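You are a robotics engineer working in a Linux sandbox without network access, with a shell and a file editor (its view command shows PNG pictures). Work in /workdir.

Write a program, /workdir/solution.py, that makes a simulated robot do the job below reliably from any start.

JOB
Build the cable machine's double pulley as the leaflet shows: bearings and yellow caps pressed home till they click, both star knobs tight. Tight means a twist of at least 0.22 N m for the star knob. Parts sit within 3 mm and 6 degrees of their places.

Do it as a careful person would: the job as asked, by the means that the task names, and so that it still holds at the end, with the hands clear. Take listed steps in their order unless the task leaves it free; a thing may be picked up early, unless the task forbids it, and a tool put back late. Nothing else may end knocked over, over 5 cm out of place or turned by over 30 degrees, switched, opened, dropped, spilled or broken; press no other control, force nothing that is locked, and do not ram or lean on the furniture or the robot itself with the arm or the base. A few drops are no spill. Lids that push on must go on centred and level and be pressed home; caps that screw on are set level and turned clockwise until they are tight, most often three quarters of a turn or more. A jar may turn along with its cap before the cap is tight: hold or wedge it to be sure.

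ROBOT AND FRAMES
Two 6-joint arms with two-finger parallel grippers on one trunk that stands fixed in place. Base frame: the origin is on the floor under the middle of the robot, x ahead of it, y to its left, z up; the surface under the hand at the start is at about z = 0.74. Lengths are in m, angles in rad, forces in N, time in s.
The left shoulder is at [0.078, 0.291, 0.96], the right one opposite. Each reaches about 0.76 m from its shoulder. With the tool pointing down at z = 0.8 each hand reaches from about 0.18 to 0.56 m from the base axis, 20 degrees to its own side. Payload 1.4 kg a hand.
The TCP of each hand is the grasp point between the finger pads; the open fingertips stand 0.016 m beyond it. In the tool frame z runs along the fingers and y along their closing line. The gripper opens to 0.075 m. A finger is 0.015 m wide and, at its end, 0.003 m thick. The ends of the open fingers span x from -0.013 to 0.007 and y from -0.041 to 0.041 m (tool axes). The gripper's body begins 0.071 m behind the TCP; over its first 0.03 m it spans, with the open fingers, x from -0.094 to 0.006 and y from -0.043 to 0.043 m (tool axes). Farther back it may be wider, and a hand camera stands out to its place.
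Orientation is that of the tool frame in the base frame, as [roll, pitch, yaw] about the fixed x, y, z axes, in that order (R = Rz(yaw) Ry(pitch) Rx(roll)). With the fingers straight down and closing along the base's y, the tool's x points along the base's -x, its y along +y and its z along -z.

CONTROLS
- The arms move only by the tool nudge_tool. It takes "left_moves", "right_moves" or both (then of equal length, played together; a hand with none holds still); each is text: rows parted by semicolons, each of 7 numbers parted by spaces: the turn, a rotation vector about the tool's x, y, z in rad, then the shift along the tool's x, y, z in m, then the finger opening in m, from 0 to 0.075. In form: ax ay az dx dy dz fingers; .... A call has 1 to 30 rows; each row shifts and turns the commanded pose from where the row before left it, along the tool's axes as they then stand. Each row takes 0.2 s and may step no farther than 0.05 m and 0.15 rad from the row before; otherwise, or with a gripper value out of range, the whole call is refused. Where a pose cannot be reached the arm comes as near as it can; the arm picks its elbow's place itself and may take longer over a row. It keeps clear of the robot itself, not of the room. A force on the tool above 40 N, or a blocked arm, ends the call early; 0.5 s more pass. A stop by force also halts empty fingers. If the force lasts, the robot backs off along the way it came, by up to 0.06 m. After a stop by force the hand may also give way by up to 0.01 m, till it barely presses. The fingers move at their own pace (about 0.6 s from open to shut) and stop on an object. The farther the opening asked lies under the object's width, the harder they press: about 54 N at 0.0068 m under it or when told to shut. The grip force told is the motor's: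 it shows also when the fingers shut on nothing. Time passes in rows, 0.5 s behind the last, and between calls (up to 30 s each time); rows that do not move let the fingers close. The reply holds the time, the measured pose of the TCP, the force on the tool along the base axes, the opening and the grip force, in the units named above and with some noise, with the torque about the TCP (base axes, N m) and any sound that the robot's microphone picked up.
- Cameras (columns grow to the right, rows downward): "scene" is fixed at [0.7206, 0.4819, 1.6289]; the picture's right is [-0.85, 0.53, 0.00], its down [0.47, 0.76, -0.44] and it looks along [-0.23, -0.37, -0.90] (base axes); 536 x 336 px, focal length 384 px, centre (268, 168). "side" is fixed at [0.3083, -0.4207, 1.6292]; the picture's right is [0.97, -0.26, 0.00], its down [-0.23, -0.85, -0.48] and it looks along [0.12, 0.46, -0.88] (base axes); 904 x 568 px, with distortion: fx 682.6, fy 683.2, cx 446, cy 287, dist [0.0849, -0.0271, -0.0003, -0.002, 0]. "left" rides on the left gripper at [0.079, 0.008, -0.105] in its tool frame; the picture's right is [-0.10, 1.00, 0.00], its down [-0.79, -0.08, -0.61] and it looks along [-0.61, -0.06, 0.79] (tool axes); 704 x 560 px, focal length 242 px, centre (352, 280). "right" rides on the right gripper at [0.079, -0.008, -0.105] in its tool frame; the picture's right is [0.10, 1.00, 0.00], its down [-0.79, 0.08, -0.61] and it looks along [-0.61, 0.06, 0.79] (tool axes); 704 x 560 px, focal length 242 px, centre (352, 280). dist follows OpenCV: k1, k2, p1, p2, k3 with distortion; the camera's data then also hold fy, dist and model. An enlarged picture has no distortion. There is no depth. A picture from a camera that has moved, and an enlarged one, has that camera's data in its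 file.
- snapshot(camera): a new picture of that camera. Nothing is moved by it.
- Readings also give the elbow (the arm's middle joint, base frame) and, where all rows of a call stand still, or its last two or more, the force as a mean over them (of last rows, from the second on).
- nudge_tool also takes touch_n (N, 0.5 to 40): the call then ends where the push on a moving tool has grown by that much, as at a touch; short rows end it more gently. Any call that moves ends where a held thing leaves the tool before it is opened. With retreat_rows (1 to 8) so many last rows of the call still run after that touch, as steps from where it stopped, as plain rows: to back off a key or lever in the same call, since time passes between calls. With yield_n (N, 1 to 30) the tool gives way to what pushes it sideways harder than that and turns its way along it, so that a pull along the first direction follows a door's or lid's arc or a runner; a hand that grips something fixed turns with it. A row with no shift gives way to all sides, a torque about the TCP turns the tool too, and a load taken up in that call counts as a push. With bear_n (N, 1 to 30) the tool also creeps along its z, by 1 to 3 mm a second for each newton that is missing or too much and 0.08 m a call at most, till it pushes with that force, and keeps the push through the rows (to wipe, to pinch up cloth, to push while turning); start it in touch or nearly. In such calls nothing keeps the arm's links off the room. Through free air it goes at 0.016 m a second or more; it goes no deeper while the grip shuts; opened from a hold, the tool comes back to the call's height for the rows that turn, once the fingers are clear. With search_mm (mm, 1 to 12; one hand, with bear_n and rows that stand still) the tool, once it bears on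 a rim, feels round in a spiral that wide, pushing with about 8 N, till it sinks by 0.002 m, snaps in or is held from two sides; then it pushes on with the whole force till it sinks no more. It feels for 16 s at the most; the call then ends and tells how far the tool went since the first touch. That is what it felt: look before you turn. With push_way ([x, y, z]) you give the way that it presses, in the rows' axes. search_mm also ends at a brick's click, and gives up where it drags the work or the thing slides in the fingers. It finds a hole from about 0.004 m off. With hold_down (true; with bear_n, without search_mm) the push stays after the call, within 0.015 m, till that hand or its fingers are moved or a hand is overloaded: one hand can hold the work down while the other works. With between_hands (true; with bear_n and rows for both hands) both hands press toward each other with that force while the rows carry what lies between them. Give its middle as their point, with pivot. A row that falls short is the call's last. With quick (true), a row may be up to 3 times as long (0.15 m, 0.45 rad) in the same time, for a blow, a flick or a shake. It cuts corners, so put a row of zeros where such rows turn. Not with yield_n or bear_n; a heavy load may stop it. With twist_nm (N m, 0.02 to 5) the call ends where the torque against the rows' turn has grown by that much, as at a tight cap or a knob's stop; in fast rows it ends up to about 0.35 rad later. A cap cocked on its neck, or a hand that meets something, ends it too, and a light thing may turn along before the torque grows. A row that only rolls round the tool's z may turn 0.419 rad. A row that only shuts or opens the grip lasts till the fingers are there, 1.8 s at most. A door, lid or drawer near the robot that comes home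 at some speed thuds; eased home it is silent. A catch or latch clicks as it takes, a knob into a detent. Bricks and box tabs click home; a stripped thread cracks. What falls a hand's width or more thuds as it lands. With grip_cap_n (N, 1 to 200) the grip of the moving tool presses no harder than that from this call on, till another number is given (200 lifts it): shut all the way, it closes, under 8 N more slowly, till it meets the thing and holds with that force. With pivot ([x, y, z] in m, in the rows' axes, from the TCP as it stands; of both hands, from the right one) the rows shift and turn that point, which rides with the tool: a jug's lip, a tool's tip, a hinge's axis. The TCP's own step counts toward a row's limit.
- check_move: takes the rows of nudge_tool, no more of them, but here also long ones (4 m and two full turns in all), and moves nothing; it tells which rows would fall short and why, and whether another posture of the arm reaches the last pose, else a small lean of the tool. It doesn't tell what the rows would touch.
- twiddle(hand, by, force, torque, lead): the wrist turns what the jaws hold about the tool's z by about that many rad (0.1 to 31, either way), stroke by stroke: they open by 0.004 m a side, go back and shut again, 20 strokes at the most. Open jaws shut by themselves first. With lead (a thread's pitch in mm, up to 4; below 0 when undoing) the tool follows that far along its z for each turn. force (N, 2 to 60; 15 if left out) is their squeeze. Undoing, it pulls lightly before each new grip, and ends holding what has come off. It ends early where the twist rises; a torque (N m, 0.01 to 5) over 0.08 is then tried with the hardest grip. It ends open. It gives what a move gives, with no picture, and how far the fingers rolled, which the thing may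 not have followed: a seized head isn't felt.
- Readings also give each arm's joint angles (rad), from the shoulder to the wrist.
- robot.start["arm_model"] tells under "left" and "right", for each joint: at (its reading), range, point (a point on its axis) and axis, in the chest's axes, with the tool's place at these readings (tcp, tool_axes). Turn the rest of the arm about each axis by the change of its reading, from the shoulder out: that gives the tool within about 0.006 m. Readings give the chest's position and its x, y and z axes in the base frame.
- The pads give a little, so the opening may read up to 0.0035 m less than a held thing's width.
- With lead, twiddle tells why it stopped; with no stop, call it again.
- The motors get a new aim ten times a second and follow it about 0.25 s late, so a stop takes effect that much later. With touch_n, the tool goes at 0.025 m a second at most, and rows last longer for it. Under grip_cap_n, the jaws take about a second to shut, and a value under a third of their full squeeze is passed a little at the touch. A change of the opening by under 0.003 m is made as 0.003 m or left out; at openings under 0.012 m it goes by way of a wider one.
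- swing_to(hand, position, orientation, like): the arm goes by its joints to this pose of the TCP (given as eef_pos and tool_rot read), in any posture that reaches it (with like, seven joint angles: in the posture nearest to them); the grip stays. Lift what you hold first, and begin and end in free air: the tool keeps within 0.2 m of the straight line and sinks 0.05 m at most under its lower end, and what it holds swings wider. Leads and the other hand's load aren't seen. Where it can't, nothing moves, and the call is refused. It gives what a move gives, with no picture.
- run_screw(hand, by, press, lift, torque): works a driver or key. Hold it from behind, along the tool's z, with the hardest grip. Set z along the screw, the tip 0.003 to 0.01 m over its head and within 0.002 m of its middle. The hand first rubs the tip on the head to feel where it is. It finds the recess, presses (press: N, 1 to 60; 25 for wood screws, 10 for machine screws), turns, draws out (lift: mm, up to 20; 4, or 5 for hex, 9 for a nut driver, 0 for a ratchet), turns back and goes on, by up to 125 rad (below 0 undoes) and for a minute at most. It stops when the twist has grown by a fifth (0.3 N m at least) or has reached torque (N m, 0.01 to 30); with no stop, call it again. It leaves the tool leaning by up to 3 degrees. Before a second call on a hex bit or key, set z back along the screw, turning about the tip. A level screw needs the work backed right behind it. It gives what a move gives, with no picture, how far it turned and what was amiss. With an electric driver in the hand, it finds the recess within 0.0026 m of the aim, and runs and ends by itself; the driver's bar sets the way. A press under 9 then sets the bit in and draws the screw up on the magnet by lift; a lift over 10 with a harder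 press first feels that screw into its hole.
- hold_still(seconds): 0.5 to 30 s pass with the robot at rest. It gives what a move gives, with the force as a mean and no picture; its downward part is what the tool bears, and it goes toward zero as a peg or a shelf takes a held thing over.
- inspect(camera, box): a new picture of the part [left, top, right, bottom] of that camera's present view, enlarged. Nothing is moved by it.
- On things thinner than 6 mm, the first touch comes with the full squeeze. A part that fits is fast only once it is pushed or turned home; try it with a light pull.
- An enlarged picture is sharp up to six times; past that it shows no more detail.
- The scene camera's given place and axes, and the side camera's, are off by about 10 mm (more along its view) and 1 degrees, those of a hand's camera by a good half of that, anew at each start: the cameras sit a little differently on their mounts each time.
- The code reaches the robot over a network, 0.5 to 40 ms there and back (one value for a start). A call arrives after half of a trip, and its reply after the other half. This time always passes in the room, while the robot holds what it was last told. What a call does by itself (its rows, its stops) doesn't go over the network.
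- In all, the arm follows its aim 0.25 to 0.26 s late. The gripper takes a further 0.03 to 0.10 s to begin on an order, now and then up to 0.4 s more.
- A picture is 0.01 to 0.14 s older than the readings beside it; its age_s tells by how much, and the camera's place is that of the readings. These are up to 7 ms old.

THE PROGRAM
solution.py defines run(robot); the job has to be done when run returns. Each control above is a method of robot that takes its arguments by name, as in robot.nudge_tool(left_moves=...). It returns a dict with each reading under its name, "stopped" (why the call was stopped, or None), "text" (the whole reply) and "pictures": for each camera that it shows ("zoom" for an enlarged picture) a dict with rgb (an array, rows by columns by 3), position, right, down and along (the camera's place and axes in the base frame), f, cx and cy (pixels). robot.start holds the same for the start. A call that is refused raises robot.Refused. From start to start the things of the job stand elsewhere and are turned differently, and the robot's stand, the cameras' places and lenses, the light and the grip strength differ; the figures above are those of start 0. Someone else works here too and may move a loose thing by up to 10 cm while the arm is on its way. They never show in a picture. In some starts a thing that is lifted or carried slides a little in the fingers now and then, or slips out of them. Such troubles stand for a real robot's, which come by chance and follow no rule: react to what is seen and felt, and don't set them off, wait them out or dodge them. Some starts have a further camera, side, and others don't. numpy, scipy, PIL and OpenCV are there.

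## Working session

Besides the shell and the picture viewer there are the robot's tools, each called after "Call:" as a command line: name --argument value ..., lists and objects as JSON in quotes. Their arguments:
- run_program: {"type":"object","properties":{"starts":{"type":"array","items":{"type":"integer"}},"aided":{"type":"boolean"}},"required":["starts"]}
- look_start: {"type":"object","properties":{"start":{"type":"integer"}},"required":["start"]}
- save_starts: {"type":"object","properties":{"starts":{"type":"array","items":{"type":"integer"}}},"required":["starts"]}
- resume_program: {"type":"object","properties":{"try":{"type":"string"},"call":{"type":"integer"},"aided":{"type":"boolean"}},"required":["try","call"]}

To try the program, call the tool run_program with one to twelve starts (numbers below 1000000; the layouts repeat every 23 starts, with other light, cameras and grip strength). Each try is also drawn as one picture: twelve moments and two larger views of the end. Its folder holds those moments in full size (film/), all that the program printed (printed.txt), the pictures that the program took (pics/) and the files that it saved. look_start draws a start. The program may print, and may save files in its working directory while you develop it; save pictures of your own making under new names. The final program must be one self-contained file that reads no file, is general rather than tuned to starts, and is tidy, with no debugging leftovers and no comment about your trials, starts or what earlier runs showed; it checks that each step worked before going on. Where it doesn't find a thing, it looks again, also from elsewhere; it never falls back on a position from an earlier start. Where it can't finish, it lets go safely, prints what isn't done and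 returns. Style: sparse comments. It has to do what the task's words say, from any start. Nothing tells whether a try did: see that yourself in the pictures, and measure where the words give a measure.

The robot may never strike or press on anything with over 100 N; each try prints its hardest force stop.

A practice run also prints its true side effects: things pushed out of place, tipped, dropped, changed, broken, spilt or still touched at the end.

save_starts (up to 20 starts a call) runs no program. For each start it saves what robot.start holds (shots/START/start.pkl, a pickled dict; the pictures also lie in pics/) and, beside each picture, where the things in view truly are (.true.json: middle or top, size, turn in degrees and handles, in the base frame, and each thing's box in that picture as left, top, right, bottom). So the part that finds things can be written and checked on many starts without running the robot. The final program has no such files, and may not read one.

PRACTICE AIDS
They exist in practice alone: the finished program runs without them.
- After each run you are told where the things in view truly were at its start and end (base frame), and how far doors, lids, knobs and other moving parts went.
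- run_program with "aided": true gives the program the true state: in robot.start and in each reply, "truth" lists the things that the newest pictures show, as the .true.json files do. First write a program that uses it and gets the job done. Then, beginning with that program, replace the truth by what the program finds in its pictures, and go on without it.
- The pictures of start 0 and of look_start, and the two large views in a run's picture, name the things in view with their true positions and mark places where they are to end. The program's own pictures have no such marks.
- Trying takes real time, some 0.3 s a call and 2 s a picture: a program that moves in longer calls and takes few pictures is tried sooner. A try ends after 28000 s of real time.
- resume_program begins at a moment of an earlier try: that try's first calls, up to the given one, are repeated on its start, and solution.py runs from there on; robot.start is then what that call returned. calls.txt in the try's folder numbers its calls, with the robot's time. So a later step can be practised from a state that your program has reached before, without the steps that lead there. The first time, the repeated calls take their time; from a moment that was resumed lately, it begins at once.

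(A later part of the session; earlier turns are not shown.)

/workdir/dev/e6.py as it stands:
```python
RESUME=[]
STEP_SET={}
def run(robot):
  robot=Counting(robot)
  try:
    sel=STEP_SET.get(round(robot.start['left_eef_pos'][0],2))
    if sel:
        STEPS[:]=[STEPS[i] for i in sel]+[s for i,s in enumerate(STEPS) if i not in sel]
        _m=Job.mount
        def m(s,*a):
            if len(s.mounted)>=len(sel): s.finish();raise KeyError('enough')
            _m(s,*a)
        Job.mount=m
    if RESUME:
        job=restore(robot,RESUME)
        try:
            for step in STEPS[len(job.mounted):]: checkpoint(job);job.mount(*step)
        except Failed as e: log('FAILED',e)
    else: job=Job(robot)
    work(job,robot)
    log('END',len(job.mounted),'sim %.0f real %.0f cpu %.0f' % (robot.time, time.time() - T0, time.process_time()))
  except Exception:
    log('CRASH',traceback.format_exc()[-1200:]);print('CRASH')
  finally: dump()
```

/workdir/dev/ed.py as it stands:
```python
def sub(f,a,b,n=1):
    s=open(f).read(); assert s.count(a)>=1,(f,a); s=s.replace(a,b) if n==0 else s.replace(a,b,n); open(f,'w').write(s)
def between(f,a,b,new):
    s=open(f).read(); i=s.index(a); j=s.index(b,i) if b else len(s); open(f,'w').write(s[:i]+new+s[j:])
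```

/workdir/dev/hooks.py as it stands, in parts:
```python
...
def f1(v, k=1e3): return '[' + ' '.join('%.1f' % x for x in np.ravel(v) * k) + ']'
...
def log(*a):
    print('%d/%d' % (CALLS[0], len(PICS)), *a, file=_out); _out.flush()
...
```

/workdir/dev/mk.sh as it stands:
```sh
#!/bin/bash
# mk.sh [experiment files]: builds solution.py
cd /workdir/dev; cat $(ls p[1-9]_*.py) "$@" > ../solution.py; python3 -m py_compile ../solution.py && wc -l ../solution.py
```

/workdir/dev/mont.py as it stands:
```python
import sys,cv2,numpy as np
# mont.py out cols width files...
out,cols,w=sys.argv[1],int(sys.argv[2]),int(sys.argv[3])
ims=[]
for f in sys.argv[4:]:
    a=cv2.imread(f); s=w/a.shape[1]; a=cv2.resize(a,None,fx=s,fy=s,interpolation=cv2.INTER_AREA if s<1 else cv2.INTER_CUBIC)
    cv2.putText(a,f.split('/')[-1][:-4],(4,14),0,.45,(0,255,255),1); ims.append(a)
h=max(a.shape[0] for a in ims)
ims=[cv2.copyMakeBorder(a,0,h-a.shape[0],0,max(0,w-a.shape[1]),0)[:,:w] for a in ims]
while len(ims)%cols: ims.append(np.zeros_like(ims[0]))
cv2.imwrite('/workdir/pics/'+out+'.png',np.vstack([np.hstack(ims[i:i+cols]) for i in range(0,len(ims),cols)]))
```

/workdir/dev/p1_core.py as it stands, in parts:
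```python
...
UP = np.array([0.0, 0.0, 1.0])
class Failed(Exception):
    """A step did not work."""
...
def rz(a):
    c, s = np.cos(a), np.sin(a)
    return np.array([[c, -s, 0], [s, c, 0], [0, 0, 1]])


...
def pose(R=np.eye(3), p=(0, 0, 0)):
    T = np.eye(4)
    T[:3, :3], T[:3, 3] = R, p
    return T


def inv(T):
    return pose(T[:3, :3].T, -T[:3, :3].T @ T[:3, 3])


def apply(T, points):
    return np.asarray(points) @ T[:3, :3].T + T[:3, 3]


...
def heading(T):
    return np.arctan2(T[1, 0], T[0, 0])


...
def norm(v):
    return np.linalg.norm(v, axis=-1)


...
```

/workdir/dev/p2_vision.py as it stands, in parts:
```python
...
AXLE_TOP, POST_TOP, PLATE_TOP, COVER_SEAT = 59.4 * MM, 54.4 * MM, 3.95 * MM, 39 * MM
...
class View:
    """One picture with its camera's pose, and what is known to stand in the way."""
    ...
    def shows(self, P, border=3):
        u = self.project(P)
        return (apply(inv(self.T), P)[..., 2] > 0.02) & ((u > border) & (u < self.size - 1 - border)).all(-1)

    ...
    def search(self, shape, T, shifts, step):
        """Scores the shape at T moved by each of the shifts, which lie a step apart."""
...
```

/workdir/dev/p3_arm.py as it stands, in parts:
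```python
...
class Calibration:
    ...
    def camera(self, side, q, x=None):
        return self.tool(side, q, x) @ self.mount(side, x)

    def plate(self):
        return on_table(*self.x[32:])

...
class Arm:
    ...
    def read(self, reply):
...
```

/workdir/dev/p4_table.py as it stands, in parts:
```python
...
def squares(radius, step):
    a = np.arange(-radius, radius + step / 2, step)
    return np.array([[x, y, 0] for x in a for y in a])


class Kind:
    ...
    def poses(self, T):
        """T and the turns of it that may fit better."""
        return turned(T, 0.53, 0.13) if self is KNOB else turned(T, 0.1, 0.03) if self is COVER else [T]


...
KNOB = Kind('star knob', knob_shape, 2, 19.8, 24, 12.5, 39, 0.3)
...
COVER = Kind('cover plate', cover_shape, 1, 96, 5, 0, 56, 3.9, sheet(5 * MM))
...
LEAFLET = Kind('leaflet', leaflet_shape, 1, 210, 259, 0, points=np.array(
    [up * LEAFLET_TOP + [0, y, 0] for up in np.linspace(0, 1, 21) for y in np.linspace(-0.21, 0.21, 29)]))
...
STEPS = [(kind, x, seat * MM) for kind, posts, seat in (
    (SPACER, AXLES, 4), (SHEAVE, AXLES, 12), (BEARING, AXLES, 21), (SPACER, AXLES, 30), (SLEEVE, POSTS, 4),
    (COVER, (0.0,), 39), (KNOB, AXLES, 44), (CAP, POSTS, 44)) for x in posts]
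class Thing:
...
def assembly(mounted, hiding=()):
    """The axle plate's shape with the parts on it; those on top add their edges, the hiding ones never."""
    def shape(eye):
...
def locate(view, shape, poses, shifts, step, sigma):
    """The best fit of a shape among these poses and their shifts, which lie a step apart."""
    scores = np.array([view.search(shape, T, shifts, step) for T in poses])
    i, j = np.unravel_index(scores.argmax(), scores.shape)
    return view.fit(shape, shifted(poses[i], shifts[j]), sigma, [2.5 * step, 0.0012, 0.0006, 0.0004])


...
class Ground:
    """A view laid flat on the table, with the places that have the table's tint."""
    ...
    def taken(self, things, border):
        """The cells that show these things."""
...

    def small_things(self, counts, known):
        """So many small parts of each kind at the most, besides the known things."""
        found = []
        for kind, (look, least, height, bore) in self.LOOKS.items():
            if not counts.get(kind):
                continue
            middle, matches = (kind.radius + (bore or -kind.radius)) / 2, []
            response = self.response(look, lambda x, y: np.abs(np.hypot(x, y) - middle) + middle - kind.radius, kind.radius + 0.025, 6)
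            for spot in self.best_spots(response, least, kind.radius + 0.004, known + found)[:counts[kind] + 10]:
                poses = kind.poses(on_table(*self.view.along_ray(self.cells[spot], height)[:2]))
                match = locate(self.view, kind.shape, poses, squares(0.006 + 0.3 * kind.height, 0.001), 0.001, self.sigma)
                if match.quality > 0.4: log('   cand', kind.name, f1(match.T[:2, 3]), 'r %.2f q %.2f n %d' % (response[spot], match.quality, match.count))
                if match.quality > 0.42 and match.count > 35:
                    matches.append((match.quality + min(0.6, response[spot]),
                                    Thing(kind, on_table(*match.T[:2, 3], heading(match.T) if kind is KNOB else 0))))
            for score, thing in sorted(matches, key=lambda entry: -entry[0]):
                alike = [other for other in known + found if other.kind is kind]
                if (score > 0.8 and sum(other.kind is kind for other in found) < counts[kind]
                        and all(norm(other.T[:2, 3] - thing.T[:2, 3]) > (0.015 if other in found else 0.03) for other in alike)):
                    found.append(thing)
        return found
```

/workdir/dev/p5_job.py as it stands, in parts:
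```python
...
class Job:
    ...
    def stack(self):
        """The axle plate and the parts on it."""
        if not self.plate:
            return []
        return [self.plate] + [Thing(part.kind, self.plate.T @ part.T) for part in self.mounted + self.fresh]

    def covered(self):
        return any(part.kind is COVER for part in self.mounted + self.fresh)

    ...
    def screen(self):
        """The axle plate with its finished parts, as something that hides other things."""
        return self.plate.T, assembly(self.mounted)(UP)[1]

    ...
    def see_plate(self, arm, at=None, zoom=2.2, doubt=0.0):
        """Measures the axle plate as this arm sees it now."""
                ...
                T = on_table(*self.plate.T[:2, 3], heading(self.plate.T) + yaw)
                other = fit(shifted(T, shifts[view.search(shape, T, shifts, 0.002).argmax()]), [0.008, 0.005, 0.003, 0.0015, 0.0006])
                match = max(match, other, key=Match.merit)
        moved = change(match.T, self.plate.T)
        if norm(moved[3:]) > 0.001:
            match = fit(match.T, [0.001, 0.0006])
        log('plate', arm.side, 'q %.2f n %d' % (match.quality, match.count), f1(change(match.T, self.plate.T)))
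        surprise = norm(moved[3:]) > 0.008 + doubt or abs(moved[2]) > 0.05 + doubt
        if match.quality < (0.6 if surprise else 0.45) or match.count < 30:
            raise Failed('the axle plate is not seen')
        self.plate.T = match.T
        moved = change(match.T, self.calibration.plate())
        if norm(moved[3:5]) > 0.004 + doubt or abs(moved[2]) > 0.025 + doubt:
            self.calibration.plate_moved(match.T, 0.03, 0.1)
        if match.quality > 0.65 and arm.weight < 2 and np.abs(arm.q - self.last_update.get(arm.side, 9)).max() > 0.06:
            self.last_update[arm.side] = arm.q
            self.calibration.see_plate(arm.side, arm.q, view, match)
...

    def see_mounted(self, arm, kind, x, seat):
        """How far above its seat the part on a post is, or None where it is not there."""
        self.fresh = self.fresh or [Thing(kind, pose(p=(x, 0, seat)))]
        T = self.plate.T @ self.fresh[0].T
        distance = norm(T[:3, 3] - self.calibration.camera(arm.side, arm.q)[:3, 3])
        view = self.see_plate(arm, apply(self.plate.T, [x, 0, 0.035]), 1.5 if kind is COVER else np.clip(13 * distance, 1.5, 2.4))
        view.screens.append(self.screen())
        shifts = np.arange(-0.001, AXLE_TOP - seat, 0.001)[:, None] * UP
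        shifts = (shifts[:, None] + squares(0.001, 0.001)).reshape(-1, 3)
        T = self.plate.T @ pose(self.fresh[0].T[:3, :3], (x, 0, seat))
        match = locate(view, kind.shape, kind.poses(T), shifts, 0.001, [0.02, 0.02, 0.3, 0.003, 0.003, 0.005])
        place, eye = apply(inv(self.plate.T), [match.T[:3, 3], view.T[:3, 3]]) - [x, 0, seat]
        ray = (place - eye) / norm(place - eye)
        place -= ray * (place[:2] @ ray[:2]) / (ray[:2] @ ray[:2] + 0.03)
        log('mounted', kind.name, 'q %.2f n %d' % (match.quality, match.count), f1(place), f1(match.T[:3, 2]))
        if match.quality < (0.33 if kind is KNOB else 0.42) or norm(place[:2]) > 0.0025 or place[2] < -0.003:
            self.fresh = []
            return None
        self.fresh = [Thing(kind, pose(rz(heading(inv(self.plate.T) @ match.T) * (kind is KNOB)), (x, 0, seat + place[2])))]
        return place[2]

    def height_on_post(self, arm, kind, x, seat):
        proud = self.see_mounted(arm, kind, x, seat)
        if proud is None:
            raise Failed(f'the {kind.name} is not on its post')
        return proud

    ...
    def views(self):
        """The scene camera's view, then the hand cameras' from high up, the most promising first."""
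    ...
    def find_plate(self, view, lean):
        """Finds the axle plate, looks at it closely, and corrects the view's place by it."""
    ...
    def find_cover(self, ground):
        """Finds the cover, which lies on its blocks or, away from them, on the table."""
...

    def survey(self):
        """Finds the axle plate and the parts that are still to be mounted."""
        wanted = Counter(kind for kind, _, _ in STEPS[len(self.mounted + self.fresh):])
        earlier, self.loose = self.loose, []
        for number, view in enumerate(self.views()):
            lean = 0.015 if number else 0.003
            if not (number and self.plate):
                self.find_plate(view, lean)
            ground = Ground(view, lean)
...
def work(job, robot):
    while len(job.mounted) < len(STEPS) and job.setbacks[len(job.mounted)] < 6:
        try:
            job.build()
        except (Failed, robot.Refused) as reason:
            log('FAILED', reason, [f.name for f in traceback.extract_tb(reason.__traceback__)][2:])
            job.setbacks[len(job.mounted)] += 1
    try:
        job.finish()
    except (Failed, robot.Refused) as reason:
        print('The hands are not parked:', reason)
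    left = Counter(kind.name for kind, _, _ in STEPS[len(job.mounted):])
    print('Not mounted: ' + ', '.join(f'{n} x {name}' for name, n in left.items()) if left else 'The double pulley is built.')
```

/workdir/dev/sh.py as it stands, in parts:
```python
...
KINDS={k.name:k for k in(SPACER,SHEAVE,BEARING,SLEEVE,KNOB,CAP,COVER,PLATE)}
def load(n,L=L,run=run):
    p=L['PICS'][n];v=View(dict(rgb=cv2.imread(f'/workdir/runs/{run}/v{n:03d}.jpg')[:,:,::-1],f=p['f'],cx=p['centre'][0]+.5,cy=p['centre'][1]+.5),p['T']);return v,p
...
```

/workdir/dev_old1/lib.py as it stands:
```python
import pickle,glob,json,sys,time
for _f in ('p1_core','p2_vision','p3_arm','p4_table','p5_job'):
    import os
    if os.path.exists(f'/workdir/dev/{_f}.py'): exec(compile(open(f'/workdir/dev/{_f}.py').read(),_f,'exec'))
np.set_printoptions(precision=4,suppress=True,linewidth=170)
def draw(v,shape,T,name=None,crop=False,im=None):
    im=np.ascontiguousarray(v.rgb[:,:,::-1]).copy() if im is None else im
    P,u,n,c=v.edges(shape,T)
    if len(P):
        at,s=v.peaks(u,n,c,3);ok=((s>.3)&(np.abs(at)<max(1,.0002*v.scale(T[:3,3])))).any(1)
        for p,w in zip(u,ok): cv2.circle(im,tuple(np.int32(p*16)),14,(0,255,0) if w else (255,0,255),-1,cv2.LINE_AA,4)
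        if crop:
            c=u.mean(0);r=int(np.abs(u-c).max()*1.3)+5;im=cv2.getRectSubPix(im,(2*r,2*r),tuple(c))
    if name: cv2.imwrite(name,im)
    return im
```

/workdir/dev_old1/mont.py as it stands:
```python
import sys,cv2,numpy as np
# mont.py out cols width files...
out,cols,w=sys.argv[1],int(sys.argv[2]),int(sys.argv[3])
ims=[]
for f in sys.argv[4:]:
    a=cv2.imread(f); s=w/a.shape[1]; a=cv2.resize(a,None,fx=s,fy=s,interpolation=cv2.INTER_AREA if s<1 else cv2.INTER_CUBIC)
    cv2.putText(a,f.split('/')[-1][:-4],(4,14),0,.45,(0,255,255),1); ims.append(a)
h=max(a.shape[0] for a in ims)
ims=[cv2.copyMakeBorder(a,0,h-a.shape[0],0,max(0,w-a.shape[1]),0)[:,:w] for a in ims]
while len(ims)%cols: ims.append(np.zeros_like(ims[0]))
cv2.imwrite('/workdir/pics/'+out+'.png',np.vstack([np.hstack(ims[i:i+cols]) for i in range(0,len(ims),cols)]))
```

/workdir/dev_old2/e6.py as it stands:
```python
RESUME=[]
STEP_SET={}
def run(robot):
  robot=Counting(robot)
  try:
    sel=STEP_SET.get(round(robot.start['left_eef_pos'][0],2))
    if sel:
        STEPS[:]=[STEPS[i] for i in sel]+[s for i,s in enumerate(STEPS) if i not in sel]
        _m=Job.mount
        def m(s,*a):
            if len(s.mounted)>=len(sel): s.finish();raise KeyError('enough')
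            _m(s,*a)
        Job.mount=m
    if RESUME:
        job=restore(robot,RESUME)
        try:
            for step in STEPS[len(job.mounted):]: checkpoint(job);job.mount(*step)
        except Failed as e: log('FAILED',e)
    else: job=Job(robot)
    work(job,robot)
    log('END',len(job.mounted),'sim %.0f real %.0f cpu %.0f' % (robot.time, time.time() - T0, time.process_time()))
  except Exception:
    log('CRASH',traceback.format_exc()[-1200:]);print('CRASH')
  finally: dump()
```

```bash
cd /workdir/dev; for a in "24 469" "56 215" "56 366" "56 827" "54 893" "54 919" "56 1397"; do set -- $a; grep -B4 "^$2/.*FAILED" ../runs/021_start$1/out.txt | cut -c1-140; echo; done; i=0; for a in "24 98" "56 40" "56 70" "56 145" "54 141" "54 145"; do set -- $a; python3 sh.py 021_start$1 1 700 $2; i=$((i+1)); cp /tmp/$2.png /tmp/s$i.png; done; python3 mont.py m 3 640 /tmp/s[1-6].png
```

```text
464/98 sunk [-0.5 0.4 15.2] [0.4 0.2 0. ]
465/98 sunk [-0.7 0.6 -0.5] [-0.6  0.2  3.6]
469/99 plate left q 0.71 n 145 [-0.0 0.5 1.2 -0.4 0.7 -0.2]
469/99 mounted sleeve q 0.28 n 31 [-0.0 -0.3 32.1] [1.5 -3.3 1000.0]
469/99 FAILED the sleeve is not on its post ['mount', 'height_on_post']

210/40 sunk [-0.3 0.4 13.2] [ 1.1 -0.7 -1.7]
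211/40 sunk [-0.5 0.8 -0.5] [0.1 0.2 0.7]
215/41 plate left q 0.63 n 209 [1.0 0.5 1.7 0.2 0.6 0.3]
215/41 mounted sheave q 0.40 n 50 [0.0 -0.5 0.7] [-1.2 4.2 1000.0]
215/41 FAILED the sheave is not on its post ['mount', 'height_on_post']

361/70 sunk [-1.6 0.1 7.4] [-1.5  1.8  7.2]
362/70 felt [-1.7 0.3 7.9] [-0.5  2.   2.2]
366/71 plate left q 0.60 n 195 [1.0 -0.6 0.2 0.4 -0.1 -0.3]
366/71 mounted bearing q 0.37 n 34 [-0.1 0.4 1.1] [-1.7 1.4 1000.0]
366/71 FAILED the bearing is not on its post ['mount', 'height_on_post']

820/145   twist 0.605 of 0.600: 0.02 [-0.17  0.18  0.11  3.8   5.    1.9 ] [-2.1 0.8 4.6]
821/145   twist 0.600 of 0.600: 0.00 [-0.12 -0.07  0.09  2.1   4.8   1.9 ] [-2.6 1.1 4.2]
822/145   twist 0.122 of 0.119: -0.01 [-0.21  0.23  0.08  3.6   3.2   3.1 ] [-1.5 3.5 4.3]
827/146 plate right q 0.44 n 127 [-1.5 1.6 1.4 2.4 -0.8 0.0]
827/146 FAILED the axle plate is not seen ['mount', 'screw', 'height_on_post', 'see_mounted', 'see_plate']

888/141 mounted star knob q 0.75 n 77 [0.1 0.2 -1.5] [-2.2 -2.9 1000.0]
888/141 CHECKPOINT 13 sim 1465 real 2294 cpu 72
888/141 PICK star knob left yaw 5 tilt 20 [460.7 239.6 740.0]
893/142 thing star knob q 0.00 n 0 [-0.0 -0.0 385.2 -11.3 -16.9 -0.0] [449.4 222.8 740.0]
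893/142 FAILED the star knob is not where it was ['mount', 'fetch', 'pick', 'measure', 'see_thing']

916/145 SURVEY 1 {}
916/145 CHECKPOINT 13 sim 1510 real 2338 cpu 81
916/145 PICK star knob left yaw 36 tilt 16 [320.7 267.7 740.0]
919/146 thing star knob q 0.02 n 2 [-0.0 -0.0 134.1 19.0 38.7 -4.9] [339.7 306.4 735.1]
919/146 FAILED the star knob is not where it was ['mount', 'fetch', 'pick', 'measure', 'see_thing']

1388/202 CHECKPOINT 16 sim 2367 real 4154 cpu 121
1388/202 PICK cap left yaw 0 tilt 43 [718.0 224.9 740.0]
1392/203 thing cap q 0.80 n 74 [0.2 -0.8 1.2 11.4 7.1 3.1] [729.4 231.9 743.1]
1394/204 thing cap q 0.93 n 85 [-0.5 -1.8 67.1 -0.9 1.5 1.1] [728.5 233.5 744.2]
1397/204 FAILED the left arm does not reach ['mount', 'fetch', 'bring', 'carry', 'pick', 'straddle', 'poised', 'need']
```

View /workdir/pics/m.png

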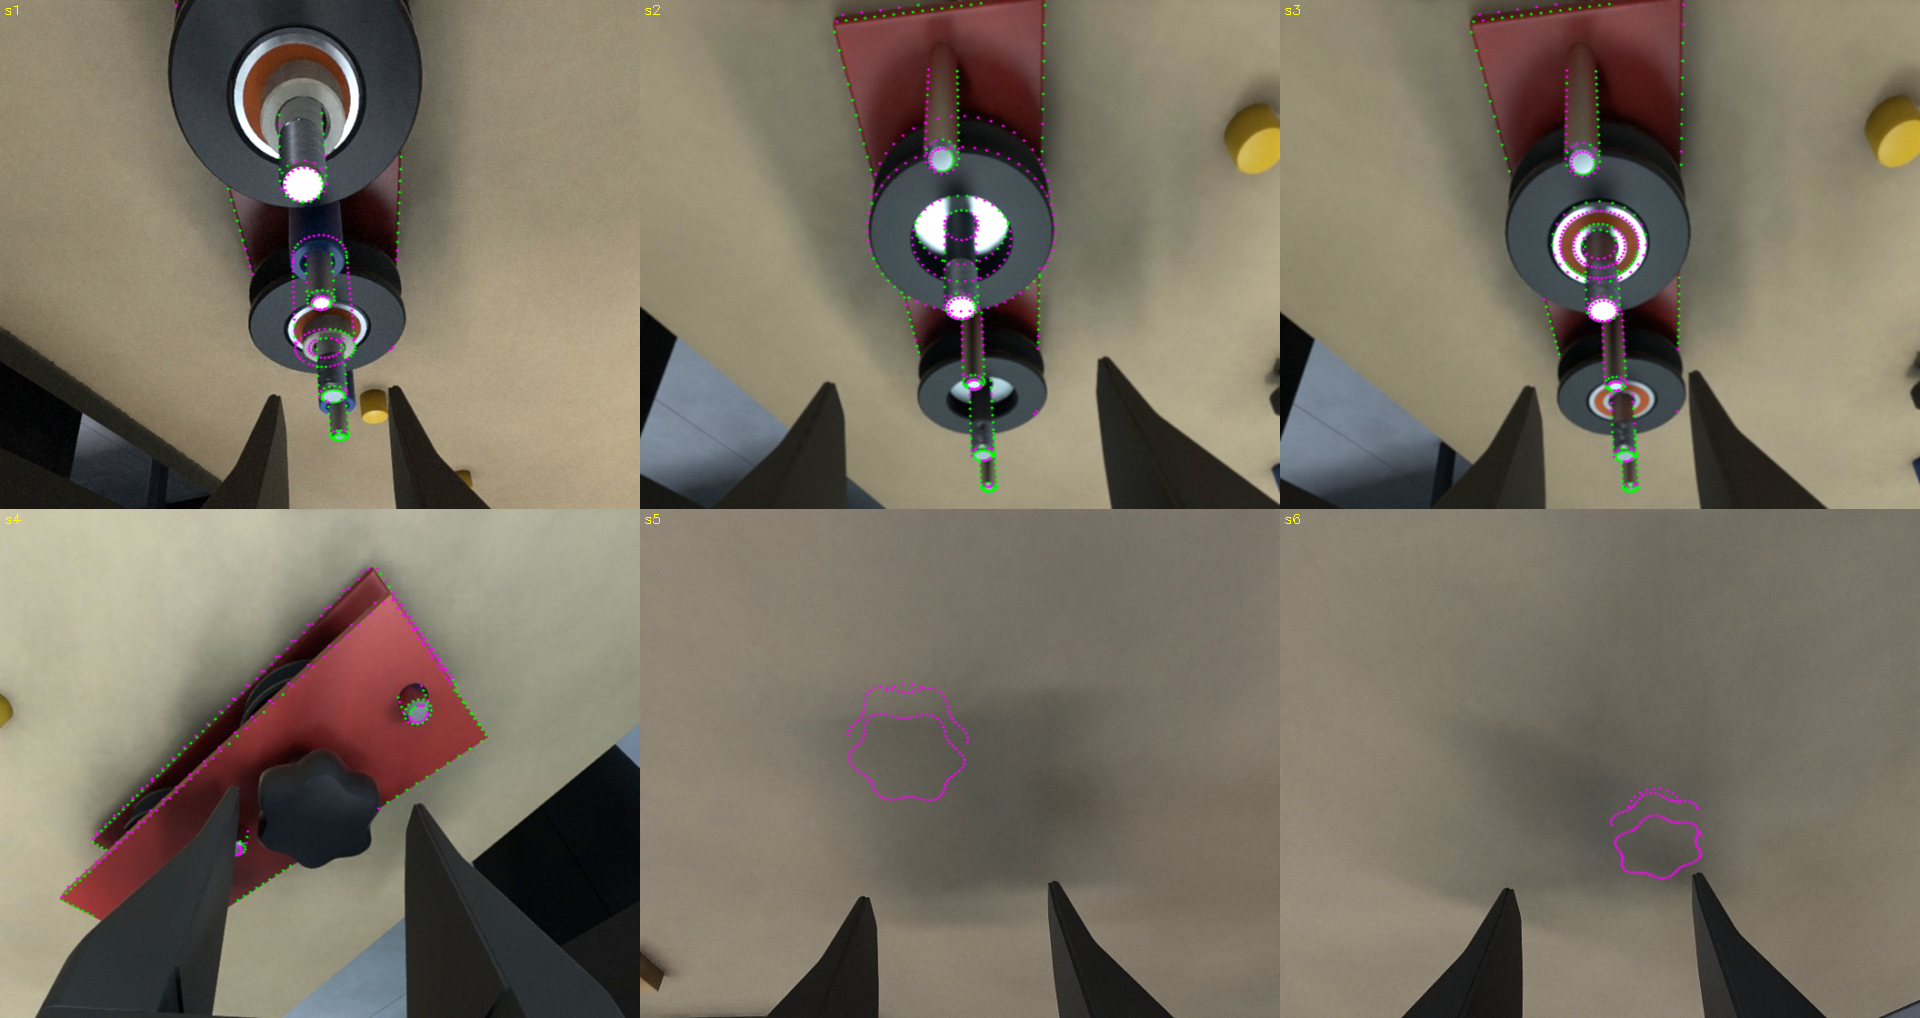

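```bash
cd /workdir/dev; grep "cand star\|SURVEY\|PICK star" ../runs/021_start54/out.txt | cut -c1-140; echo; cat ../runs/0{19,20,21}_*/out.txt | grep " mounted " | awk '{k=$3; for(i=3;i<=NF;i++) if($i=="q") q=$(i+1); if (q<0.5) print}' | cut -c1-90 | sort -k3,3 | head -50
```

```text
13/1    cand star knob [328.2 238.1] r 0.70 q 0.41 n 50
13/1    cand star knob [504.3 191.9] r 0.44 q 0.48 n 58
13/1    cand star knob [337.9 -18.2] r 0.31 q 0.48 n 56
13/1    cand star knob [637.2 41.7] r 0.19 q 0.44 n 53
13/1    cand star knob [334.7 121.1] r 0.13 q 0.47 n 57
13/1 SURVEY 0 {'spacer': 3, 'sheave': 1, 'bearing': 1, 'sleeve': 2, 'cover plate': 1, 'star knob': 1, 'cap': 3}
32/7    cand star knob [445.1 -196.4] r 0.90 q 0.40 n 34
32/7 SURVEY 1 {'sleeve': 1, 'star knob': 1, 'cap': 1}
38/8    cand star knob [382.1 -286.7] r 0.79 q 0.74 n 90
38/8    cand star knob [541.3 -41.6] r 0.29 q 0.41 n 50
38/8 SURVEY 2 {}
94/20    cand star knob [298.2 303.0] r 0.65 q 0.40 n 50
94/20    cand star knob [460.7 239.6] r 0.63 q 0.47 n 55
94/20    cand star knob [300.5 116.1] r 0.30 q 0.44 n 52
94/20    cand star knob [303.4 182.8] r 0.15 q 0.45 n 56
94/20 SURVEY 0 {'spacer': 3, 'sheave': 1, 'bearing': 1, 'sleeve': 2, 'cover plate': 1, 'star knob': 1, 'cap': 3}
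102/21    cand star knob [439.0 -181.9] r 0.33 q 0.47 n 22
102/21    cand star knob [594.9 67.0] r 0.31 q 0.44 n 52
102/21 SURVEY 1 {'sleeve': 2, 'star knob': 1}
108/22    cand star knob [386.2 -287.6] r 0.85 q 0.74 n 90
108/22 SURVEY 2 {'sleeve': 1}
116/23 SURVEY 3 {}
621/120 PICK star knob right yaw 8 tilt 20 [382.1 -286.7 740.0]
888/141 PICK star knob left yaw 5 tilt 20 [460.7 239.6 740.0]
908/144    cand star knob [320.7 267.7] r 0.70 q 0.44 n 54
908/144    cand star knob [503.5 179.0] r 0.51 q 0.43 n 53
908/144    cand star knob [330.7 161.4] r 0.14 q 0.48 n 60
908/144 SURVEY 0 {'cap': 3}
916/145 SURVEY 1 {}
916/145 PICK star knob left yaw 36 tilt 16 [320.7 267.7 740.0]
934/148 SURVEY 0 {'star knob': 1, 'cap': 3}
940/149    cand star knob [445.0 -214.8] r 0.87 q 0.71 n 78
940/149 SURVEY 1 {}
940/149 PICK star knob right yaw 69 tilt 20 [445.0 -214.8 740.0]
1227/169 SURVEY 0 {'cap': 3}
1233/170 SURVEY 1 {}

249/56 mounted bearing q 0.47 n 49 [0.0 0.6 1.7] [0.6 -1.0 1000.0]
261/58 mounted bearing q 0.48 n 49 [0.0 0.4 0.3] [1.6 -0.7 1000.0]
266/53 mounted bearing q 0.47 n 42 [0.1 -0.5 0.1] [1.8 4.6 1000.0]
280/60 mounted bearing q 0.42 n 41 [-0.1 0.6 2.9] [1.7 1.3 1000.0]
281/50 mounted bearing q 0.46 n 46 [0.1 1.1 2.1] [-1.1 1.4 1000.0]
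283/59 mounted bearing q 0.42 n 42 [0.1 -0.1 2.2] [-1.7 0.0 1000.0]
286/56 mounted bearing q 0.49 n 45 [-0.0 0.6 1.5] [2.8 0.4 1000.0]
308/60 mounted bearing q 0.46 n 42 [0.1 -0.5 1.1] [3.2 0.1 1000.0]
308/66 mounted bearing q 0.46 n 46 [0.1 -0.3 1.8] [2.7 0.8 1000.0]
321/62 mounted bearing q 0.49 n 44 [0.1 -0.4 0.0] [0.0 3.5 1000.0]
343/68 mounted bearing q 0.47 n 44 [-0.1 0.2 1.4] [-1.2 -2.6 1000.0]
355/70 mounted bearing q 0.39 n 37 [-0.0 0.7 1.2] [-0.6 1.8 1000.0]
366/71 mounted bearing q 0.37 n 34 [-0.1 0.4 1.1] [-1.7 1.4 1000.0]
1258/187 mounted cap q 0.45 n 41 [-0.0 0.6 -0.2] [0.1 2.1 1000.0]
1321/185 mounted cap q 0.29 n 27 [0.0 -0.7 9.6] [3.9 3.0 1000.0]
1336/179 mounted cap q 0.23 n 21 [0.2 -1.4 16.2] [1.0 1.3 1000.0]
1377/193 mounted cap q 0.30 n 27 [0.1 -0.7 10.7] [3.0 -0.2 1000.0]
1378/200 mounted cap q 0.47 n 40 [-0.0 -0.4 2.5] [-2.2 3.4 1000.0]
1388/202 mounted cap q 0.48 n 42 [-0.0 -0.2 1.7] [-2.2 3.1 1000.0]
1395/187 mounted cap q 0.08 n 5 [-0.1 -1.7 -1.4] [-0.0 0.5 1000.0]
1414/179 mounted cap q 0.37 n 34 [0.0 1.1 9.9] [-1.4 1.3 1000.0]
1466/215 mounted cap q 0.44 n 40 [0.1 -0.5 1.4] [-3.8 -4.2 1000.0]
1471/187 mounted cap q 0.33 n 30 [-0.0 1.5 10.0] [-1.0 0.6 1000.0]
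1706/225 mounted cap q 0.27 n 25 [-0.0 -0.8 7.7] [-0.3 1.8 1000.0]
590/115 mounted cover plate q 0.13 n 23 [-0.1 -1.3 1.7] [1.6 4.4 1000.0]
630/124 mounted cover plate q 0.10 n 25 [-0.2 1.6 20.8] [-0.2 1.3 1000.0]
150/31 mounted sheave q 0.11 n 14 [-0.0 0.2 -1.0] [-1.6 1.2 1000.0]
152/35 mounted sheave q 0.47 n 60 [-0.1 0.3 0.4] [0.7 -1.1 1000.0]
164/32 mounted sheave q 0.48 n 61 [0.0 -0.6 1.2] [0.4 4.8 1000.0]
173/36 mounted sheave q 0.47 n 59 [0.0 -0.5 0.4] [2.8 2.1 1000.0]
190/42 mounted sheave q 0.16 n 20 [-0.0 -0.3 0.7] [0.1 2.4 1000.0]
196/43 mounted sheave q 0.47 n 55 [0.1 0.3 1.1] [1.4 2.6 1000.0]
205/43 mounted sheave q 0.42 n 52 [0.1 -0.1 -0.2] [1.6 3.1 1000.0]
215/41 mounted sheave q 0.40 n 50 [0.0 -0.5 0.7] [-1.2 4.2 1000.0]
427/86 mounted sleeve q 0.49 n 44 [0.1 0.3 0.2] [8.2 -5.5 1000.0]
452/95 mounted sleeve q 0.49 n 44 [-0.1 -0.9 0.8] [1.8 -0.1 1000.0]
454/93 mounted sleeve q 0.49 n 42 [0.1 0.2 -0.0] [0.3 -1.9 1000.0]
464/95 mounted sleeve q 0.47 n 31 [-0.1 0.2 -0.1] [4.7 -3.3 1000.0]
467/93 mounted sleeve q 0.47 n 32 [-0.0 0.7 -0.2] [-4.1 -0.0 1000.0]
469/99 mounted sleeve q 0.28 n 31 [-0.0 -0.3 32.1] [1.5 -3.3 1000.0]
477/95 mounted sleeve q 0.47 n 45 [-0.0 0.3 0.5] [1.1 -7.4 1000.0]
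486/94 mounted sleeve q 0.47 n 27 [-0.1 -0.1 1.2] [-1.7 1.3 1000.0]
543/104 mounted sleeve q 0.46 n 33 [0.1 0.4 -0.0] [-1.5 -3.4 1000.0]
557/111 mounted sleeve q 0.46 n 44 [0.1 -0.3 -0.2] [1.5 1.9 1000.0]
621/102 mounted sleeve q 0.44 n 42 [-0.0 -0.0 0.4] [-8.8 -3.6 1000.0]
695/124 mounted sleeve q 0.44 n 41 [0.1 -0.3 0.0] [-1.2 -9.4 1000.0]
616/120 mounted star knob q 0.14 n 16 [0.2 1.5 5.2] [-0.3 3.0 1000.0]
818/133 mounted star knob q 0.41 n 45 [0.2 -0.3 -1.7] [-1.4 -0.9 1000.0]
```

```bash
cd /workdir; python3 - <<'E'
import re,glob,collections,numpy as np,pickle
# first survey of each run: candidates against the true start places
import json
S=collections.defaultdict(lambda:[[],[]])
for f in sorted(glob.glob('runs/02[01]_*/out.txt')):
    L=open(f).read().split('\n')
    picks=[]
    for l in L:
        m=re.search(r' thing (.*) q (\S+) n \d+ \[.*\] \[(.*)\]',l)
        if m and float(m[2])>.55: picks.append((m[1],np.array(m[3].split(),float)[:2]))
    for l in L:
        m=re.search(r'cand (.*) \[(.*)\] r (\S+) q (\S+) n (\d+)',l)
        if m and float(m[4])>.42 and int(m[5])>35 and float(m[4])+min(.6,float(m[3]))>.8:
            p=np.array(m[2].split(),float);true=any(k==m[1] and np.linalg.norm(p-c)<35 for k,c in picks)
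            S[m[1]][0 if true else 1].append(float(m[4]))
for k,(t,f) in S.items(): print(k,len(t),np.percentile(t,[0,5,10,25,50]).round(2),'| false',len(f),sorted(f)[::-1][:22])
E
```

```text
sheave 47 [0.48 0.63 0.69 0.76 0.82] | false 2 [0.68, 0.46]
sleeve 124 [0.47 0.5  0.54 0.57 0.74] | false 7 [0.93, 0.86, 0.53, 0.52, 0.51, 0.49, 0.48]
cap 125 [0.43 0.45 0.47 0.55 0.68] | false 47 [0.96, 0.94, 0.91, 0.9, 0.88, 0.75, 0.71, 0.7, 0.7, 0.7, 0.67, 0.67, 0.67, 0.67, 0.66, 0.66, 0.66, 0.65, 0.65, 0.65, 0.65, 0.65]
star knob 71 [0.44 0.51 0.53 0.64 0.75] | false 26 [0.77, 0.73, 0.72, 0.72, 0.7, 0.68, 0.68, 0.64, 0.63, 0.63, 0.62, 0.58, 0.57, 0.55, 0.49, 0.48, 0.47, 0.47, 0.47, 0.46, 0.46, 0.45]
bearing 56 [0.48 0.67 0.69 0.74 0.8 ] | false 1 [0.48]
spacer 104 [0.73 0.88 0.89 0.93 0.95] | false 2 [0.74, 0.61]
```

```bash
cd /workdir/dev; python3 - <<'E'
from ed import *
f='p5_job.py'
sub('p4_table.py','''    def small_things(self, counts, known):
        """So many small parts of each kind at the most, besides the known things."""''','''    def small_things(self, counts, known, least_quality):
        """So many small parts of each kind at the most, besides the known things."""''')
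sub('p4_table.py','match.quality > 0.42 and match.count > 35','match.quality > least_quality and match.count > 35')
between(f,'''    def survey(self):''','''        if not self.plate:
            raise Failed('the axle plate is not found')''','''    def missing(self):
        """How many parts of each kind are neither on their posts nor found on the table."""
        return Counter(kind for kind, _, _ in STEPS[len(self.mounted + self.fresh):]) - Counter(thing.kind for thing in self.loose)

    def find_small_things(self, ground, least_quality):
        leaflet = [thing for thing in self.fixtures if thing.kind is LEAFLET]
        self.loose += ground.small_things(self.missing(), self.stack() + self.loose + leaflet + self.misses, least_quality)

    def survey(self):
        """Finds the axle plate and the parts that are still to be mounted; faint ones count only where no view is better."""
        earlier, self.loose, grounds = self.loose, [], []
        for number, view in enumerate(self.views()):
            lean = 0.015 if number else 0.003
            if not (number and self.plate):
                self.find_plate(view, lean)
            ground = Ground(view, lean)
            grounds.append(ground)
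            if self.missing()[COVER] and self.plate:
                self.find_cover(ground)
            self.find_small_things(ground, 0.51)
            if number == 0:
                self.table_top |= Ground(View(self.robot.start['pictures']['scene'], view.T)).top
            if number == 0 or self.plate and view.shows(self.plate.T[:3, 3]):
                self.table_top |= ground.top | ground.taken(self.stack() + self.loose, 7)
            log('SURVEY', number, {k.name: n for k, n in self.missing().items()})
            if self.plate and not self.missing():
                break
        else:
            for ground in grounds:
                self.find_small_things(ground, 0.42)
            log('SURVEY faint', {k.name: n for k, n in self.missing().items()})
            self.misses = []
''')
between(f,'''    def see_mounted(''','''    def height_on_post(''','''    def see_mounted(self, arm, kind, x, seat):
        """How far above its seat the part on a post is, or None where it is not there."""
        expected = self.fresh or self.missing()[kind]
        self.fresh = self.fresh or [Thing(kind, pose(p=(x, 0, seat)))]
        T = self.plate.T @ self.fresh[0].T
        distance = norm(T[:3, 3] - self.calibration.camera(arm.side, arm.q)[:3, 3])
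        view = self.see_plate(arm, apply(self.plate.T, [x, 0, 0.035]), 1.5 if kind is COVER else np.clip(13 * distance, 1.5, 2.4))
        view.screens.append(self.screen())
        T = self.plate.T @ pose(self.fresh[0].T[:3, :3], (x, 0, seat))

        def search(highest):
            shifts = np.arange(-0.001, highest, 0.001)[:, None, None] * UP + squares(0.001, 0.001)
            return locate(view, kind.shape, kind.poses(T), shifts.reshape(-1, 3), 0.001, [0.02, 0.02, 0.3, 0.003, 0.003, 0.005])

        match = max(search(AXLE_TOP - seat), search(0.0025), key=lambda match: match.quality)
        place, eye = apply(inv(self.plate.T), [match.T[:3, 3], view.T[:3, 3]]) - [x, 0, seat]
        ray = (place - eye) / norm(place - eye)
        place -= ray * (place[:2] @ ray[:2]) / (ray[:2] @ ray[:2] + 0.03)
        log('mounted', kind.name, 'q %.2f n %d' % (match.quality, match.count), f1(place), f1(match.T[:3, 2]))
        if match.quality < (0.29 if expected else 0.42) or norm(place[:2]) > 0.0025 or place[2] < -0.003:
            self.fresh = []
            return None
        self.fresh = [Thing(kind, pose(rz(heading(inv(self.plate.T) @ match.T) * (kind is KNOB)), (x, 0, seat + place[2])))]
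        return place[2]

''')
sub(f,'''            proud = self.see_mounted(arm, kind, x, seat)
        if proud is None:''','''            proud = self.see_mounted(arm, kind, x, seat)
            if proud is None and self.missing()[kind]:
                raise Failed(f'the {kind.name} is neither on its post nor on the table')
        if proud is None:''')
sub(f,"match.quality < (0.6 if surprise else 0.45)","match.quality < (0.6 if surprise else 0.38 if self.covered() else 0.45)")
sub(f,"job.setbacks[len(job.mounted)] < 6","job.setbacks[len(job.mounted)] < 8")
E
cat > t8.py <<'E'
from sh import *
# re-runs the seat search of see_mounted on logged pictures
def job_like(n):
    v,p=load(n);fs=p['fits'];a=[f for f in fs if f['shape']=='assembly'][-1];f=fs[-1];kind=next(k for k in KINDS.values() if k.shape.__name__==f['shape'])
    mounted=[Thing(KINDS[k],T) for k,T in a['parts'][0]];fresh=a['parts'][1][0][1]
    v.T=f['cam'];v.hand=f['hand'];P=f['screens'][-1][0];v.screens=[(P,assembly(mounted)(UP)[1])]
    k,x,seat=STEPS[len(mounted)];T=P@pose(fresh[:3,:3],(x,0,seat))
    for h in (AXLE_TOP-seat,.0025):
        shifts=np.arange(-0.001,h,0.001)[:,None,None]*UP+squares(.001,.001)
        m=locate(v,kind.shape,kind.poses(T),shifts.reshape(-1,3),.001,[0.02,0.02,0.3,0.003,0.003,0.005]);print(n,kind.name,'%.2f'%m.quality,m.count,f1(apply(inv(T),m.T[:3,3])),end=' | ')
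    print()
for n in sys.argv[2:]: job_like(int(n))
E
python3 t8.py 021_start24 98; grep -l "mounted cap q 0.[23]" ../runs/0{19,20,21}_*/out.txt; grep "mounted cap q 0.[23]" ../runs/0{19,20,21}_*/out.txt
```

```text
98 sleeve 0.32 36 [-0.5 -0.3 31.3] | 98 sleeve 0.54 30 [-1.6 -0.1 -1.6] | 
../runs/019_start0/out.txt
../runs/019_start1/out.txt
../runs/019_start8/out.txt
../runs/019_start0/out.txt:1336/179 mounted cap q 0.23 n 21 [0.2 -1.4 16.2] [1.0 1.3 1000.0]
../runs/019_start1/out.txt:1414/179 mounted cap q 0.37 n 34 [0.0 1.1 9.9] [-1.4 1.3 1000.0]
../runs/019_start1/out.txt:1471/187 mounted cap q 0.33 n 30 [-0.0 1.5 10.0] [-1.0 0.6 1000.0]
../runs/019_start1/out.txt:1706/225 mounted cap q 0.27 n 25 [-0.0 -0.8 7.7] [-0.3 1.8 1000.0]
../runs/019_start8/out.txt:1321/185 mounted cap q 0.29 n 27 [0.0 -0.7 9.6] [3.9 3.0 1000.0]
../runs/019_start8/out.txt:1377/193 mounted cap q 0.30 n 27 [0.1 -0.7 10.7] [3.0 -0.2 1000.0]
```

```bash
cd /workdir/dev; ./mk.sh hooks.py e6.py
```

```text
2014 ../solution.py
```

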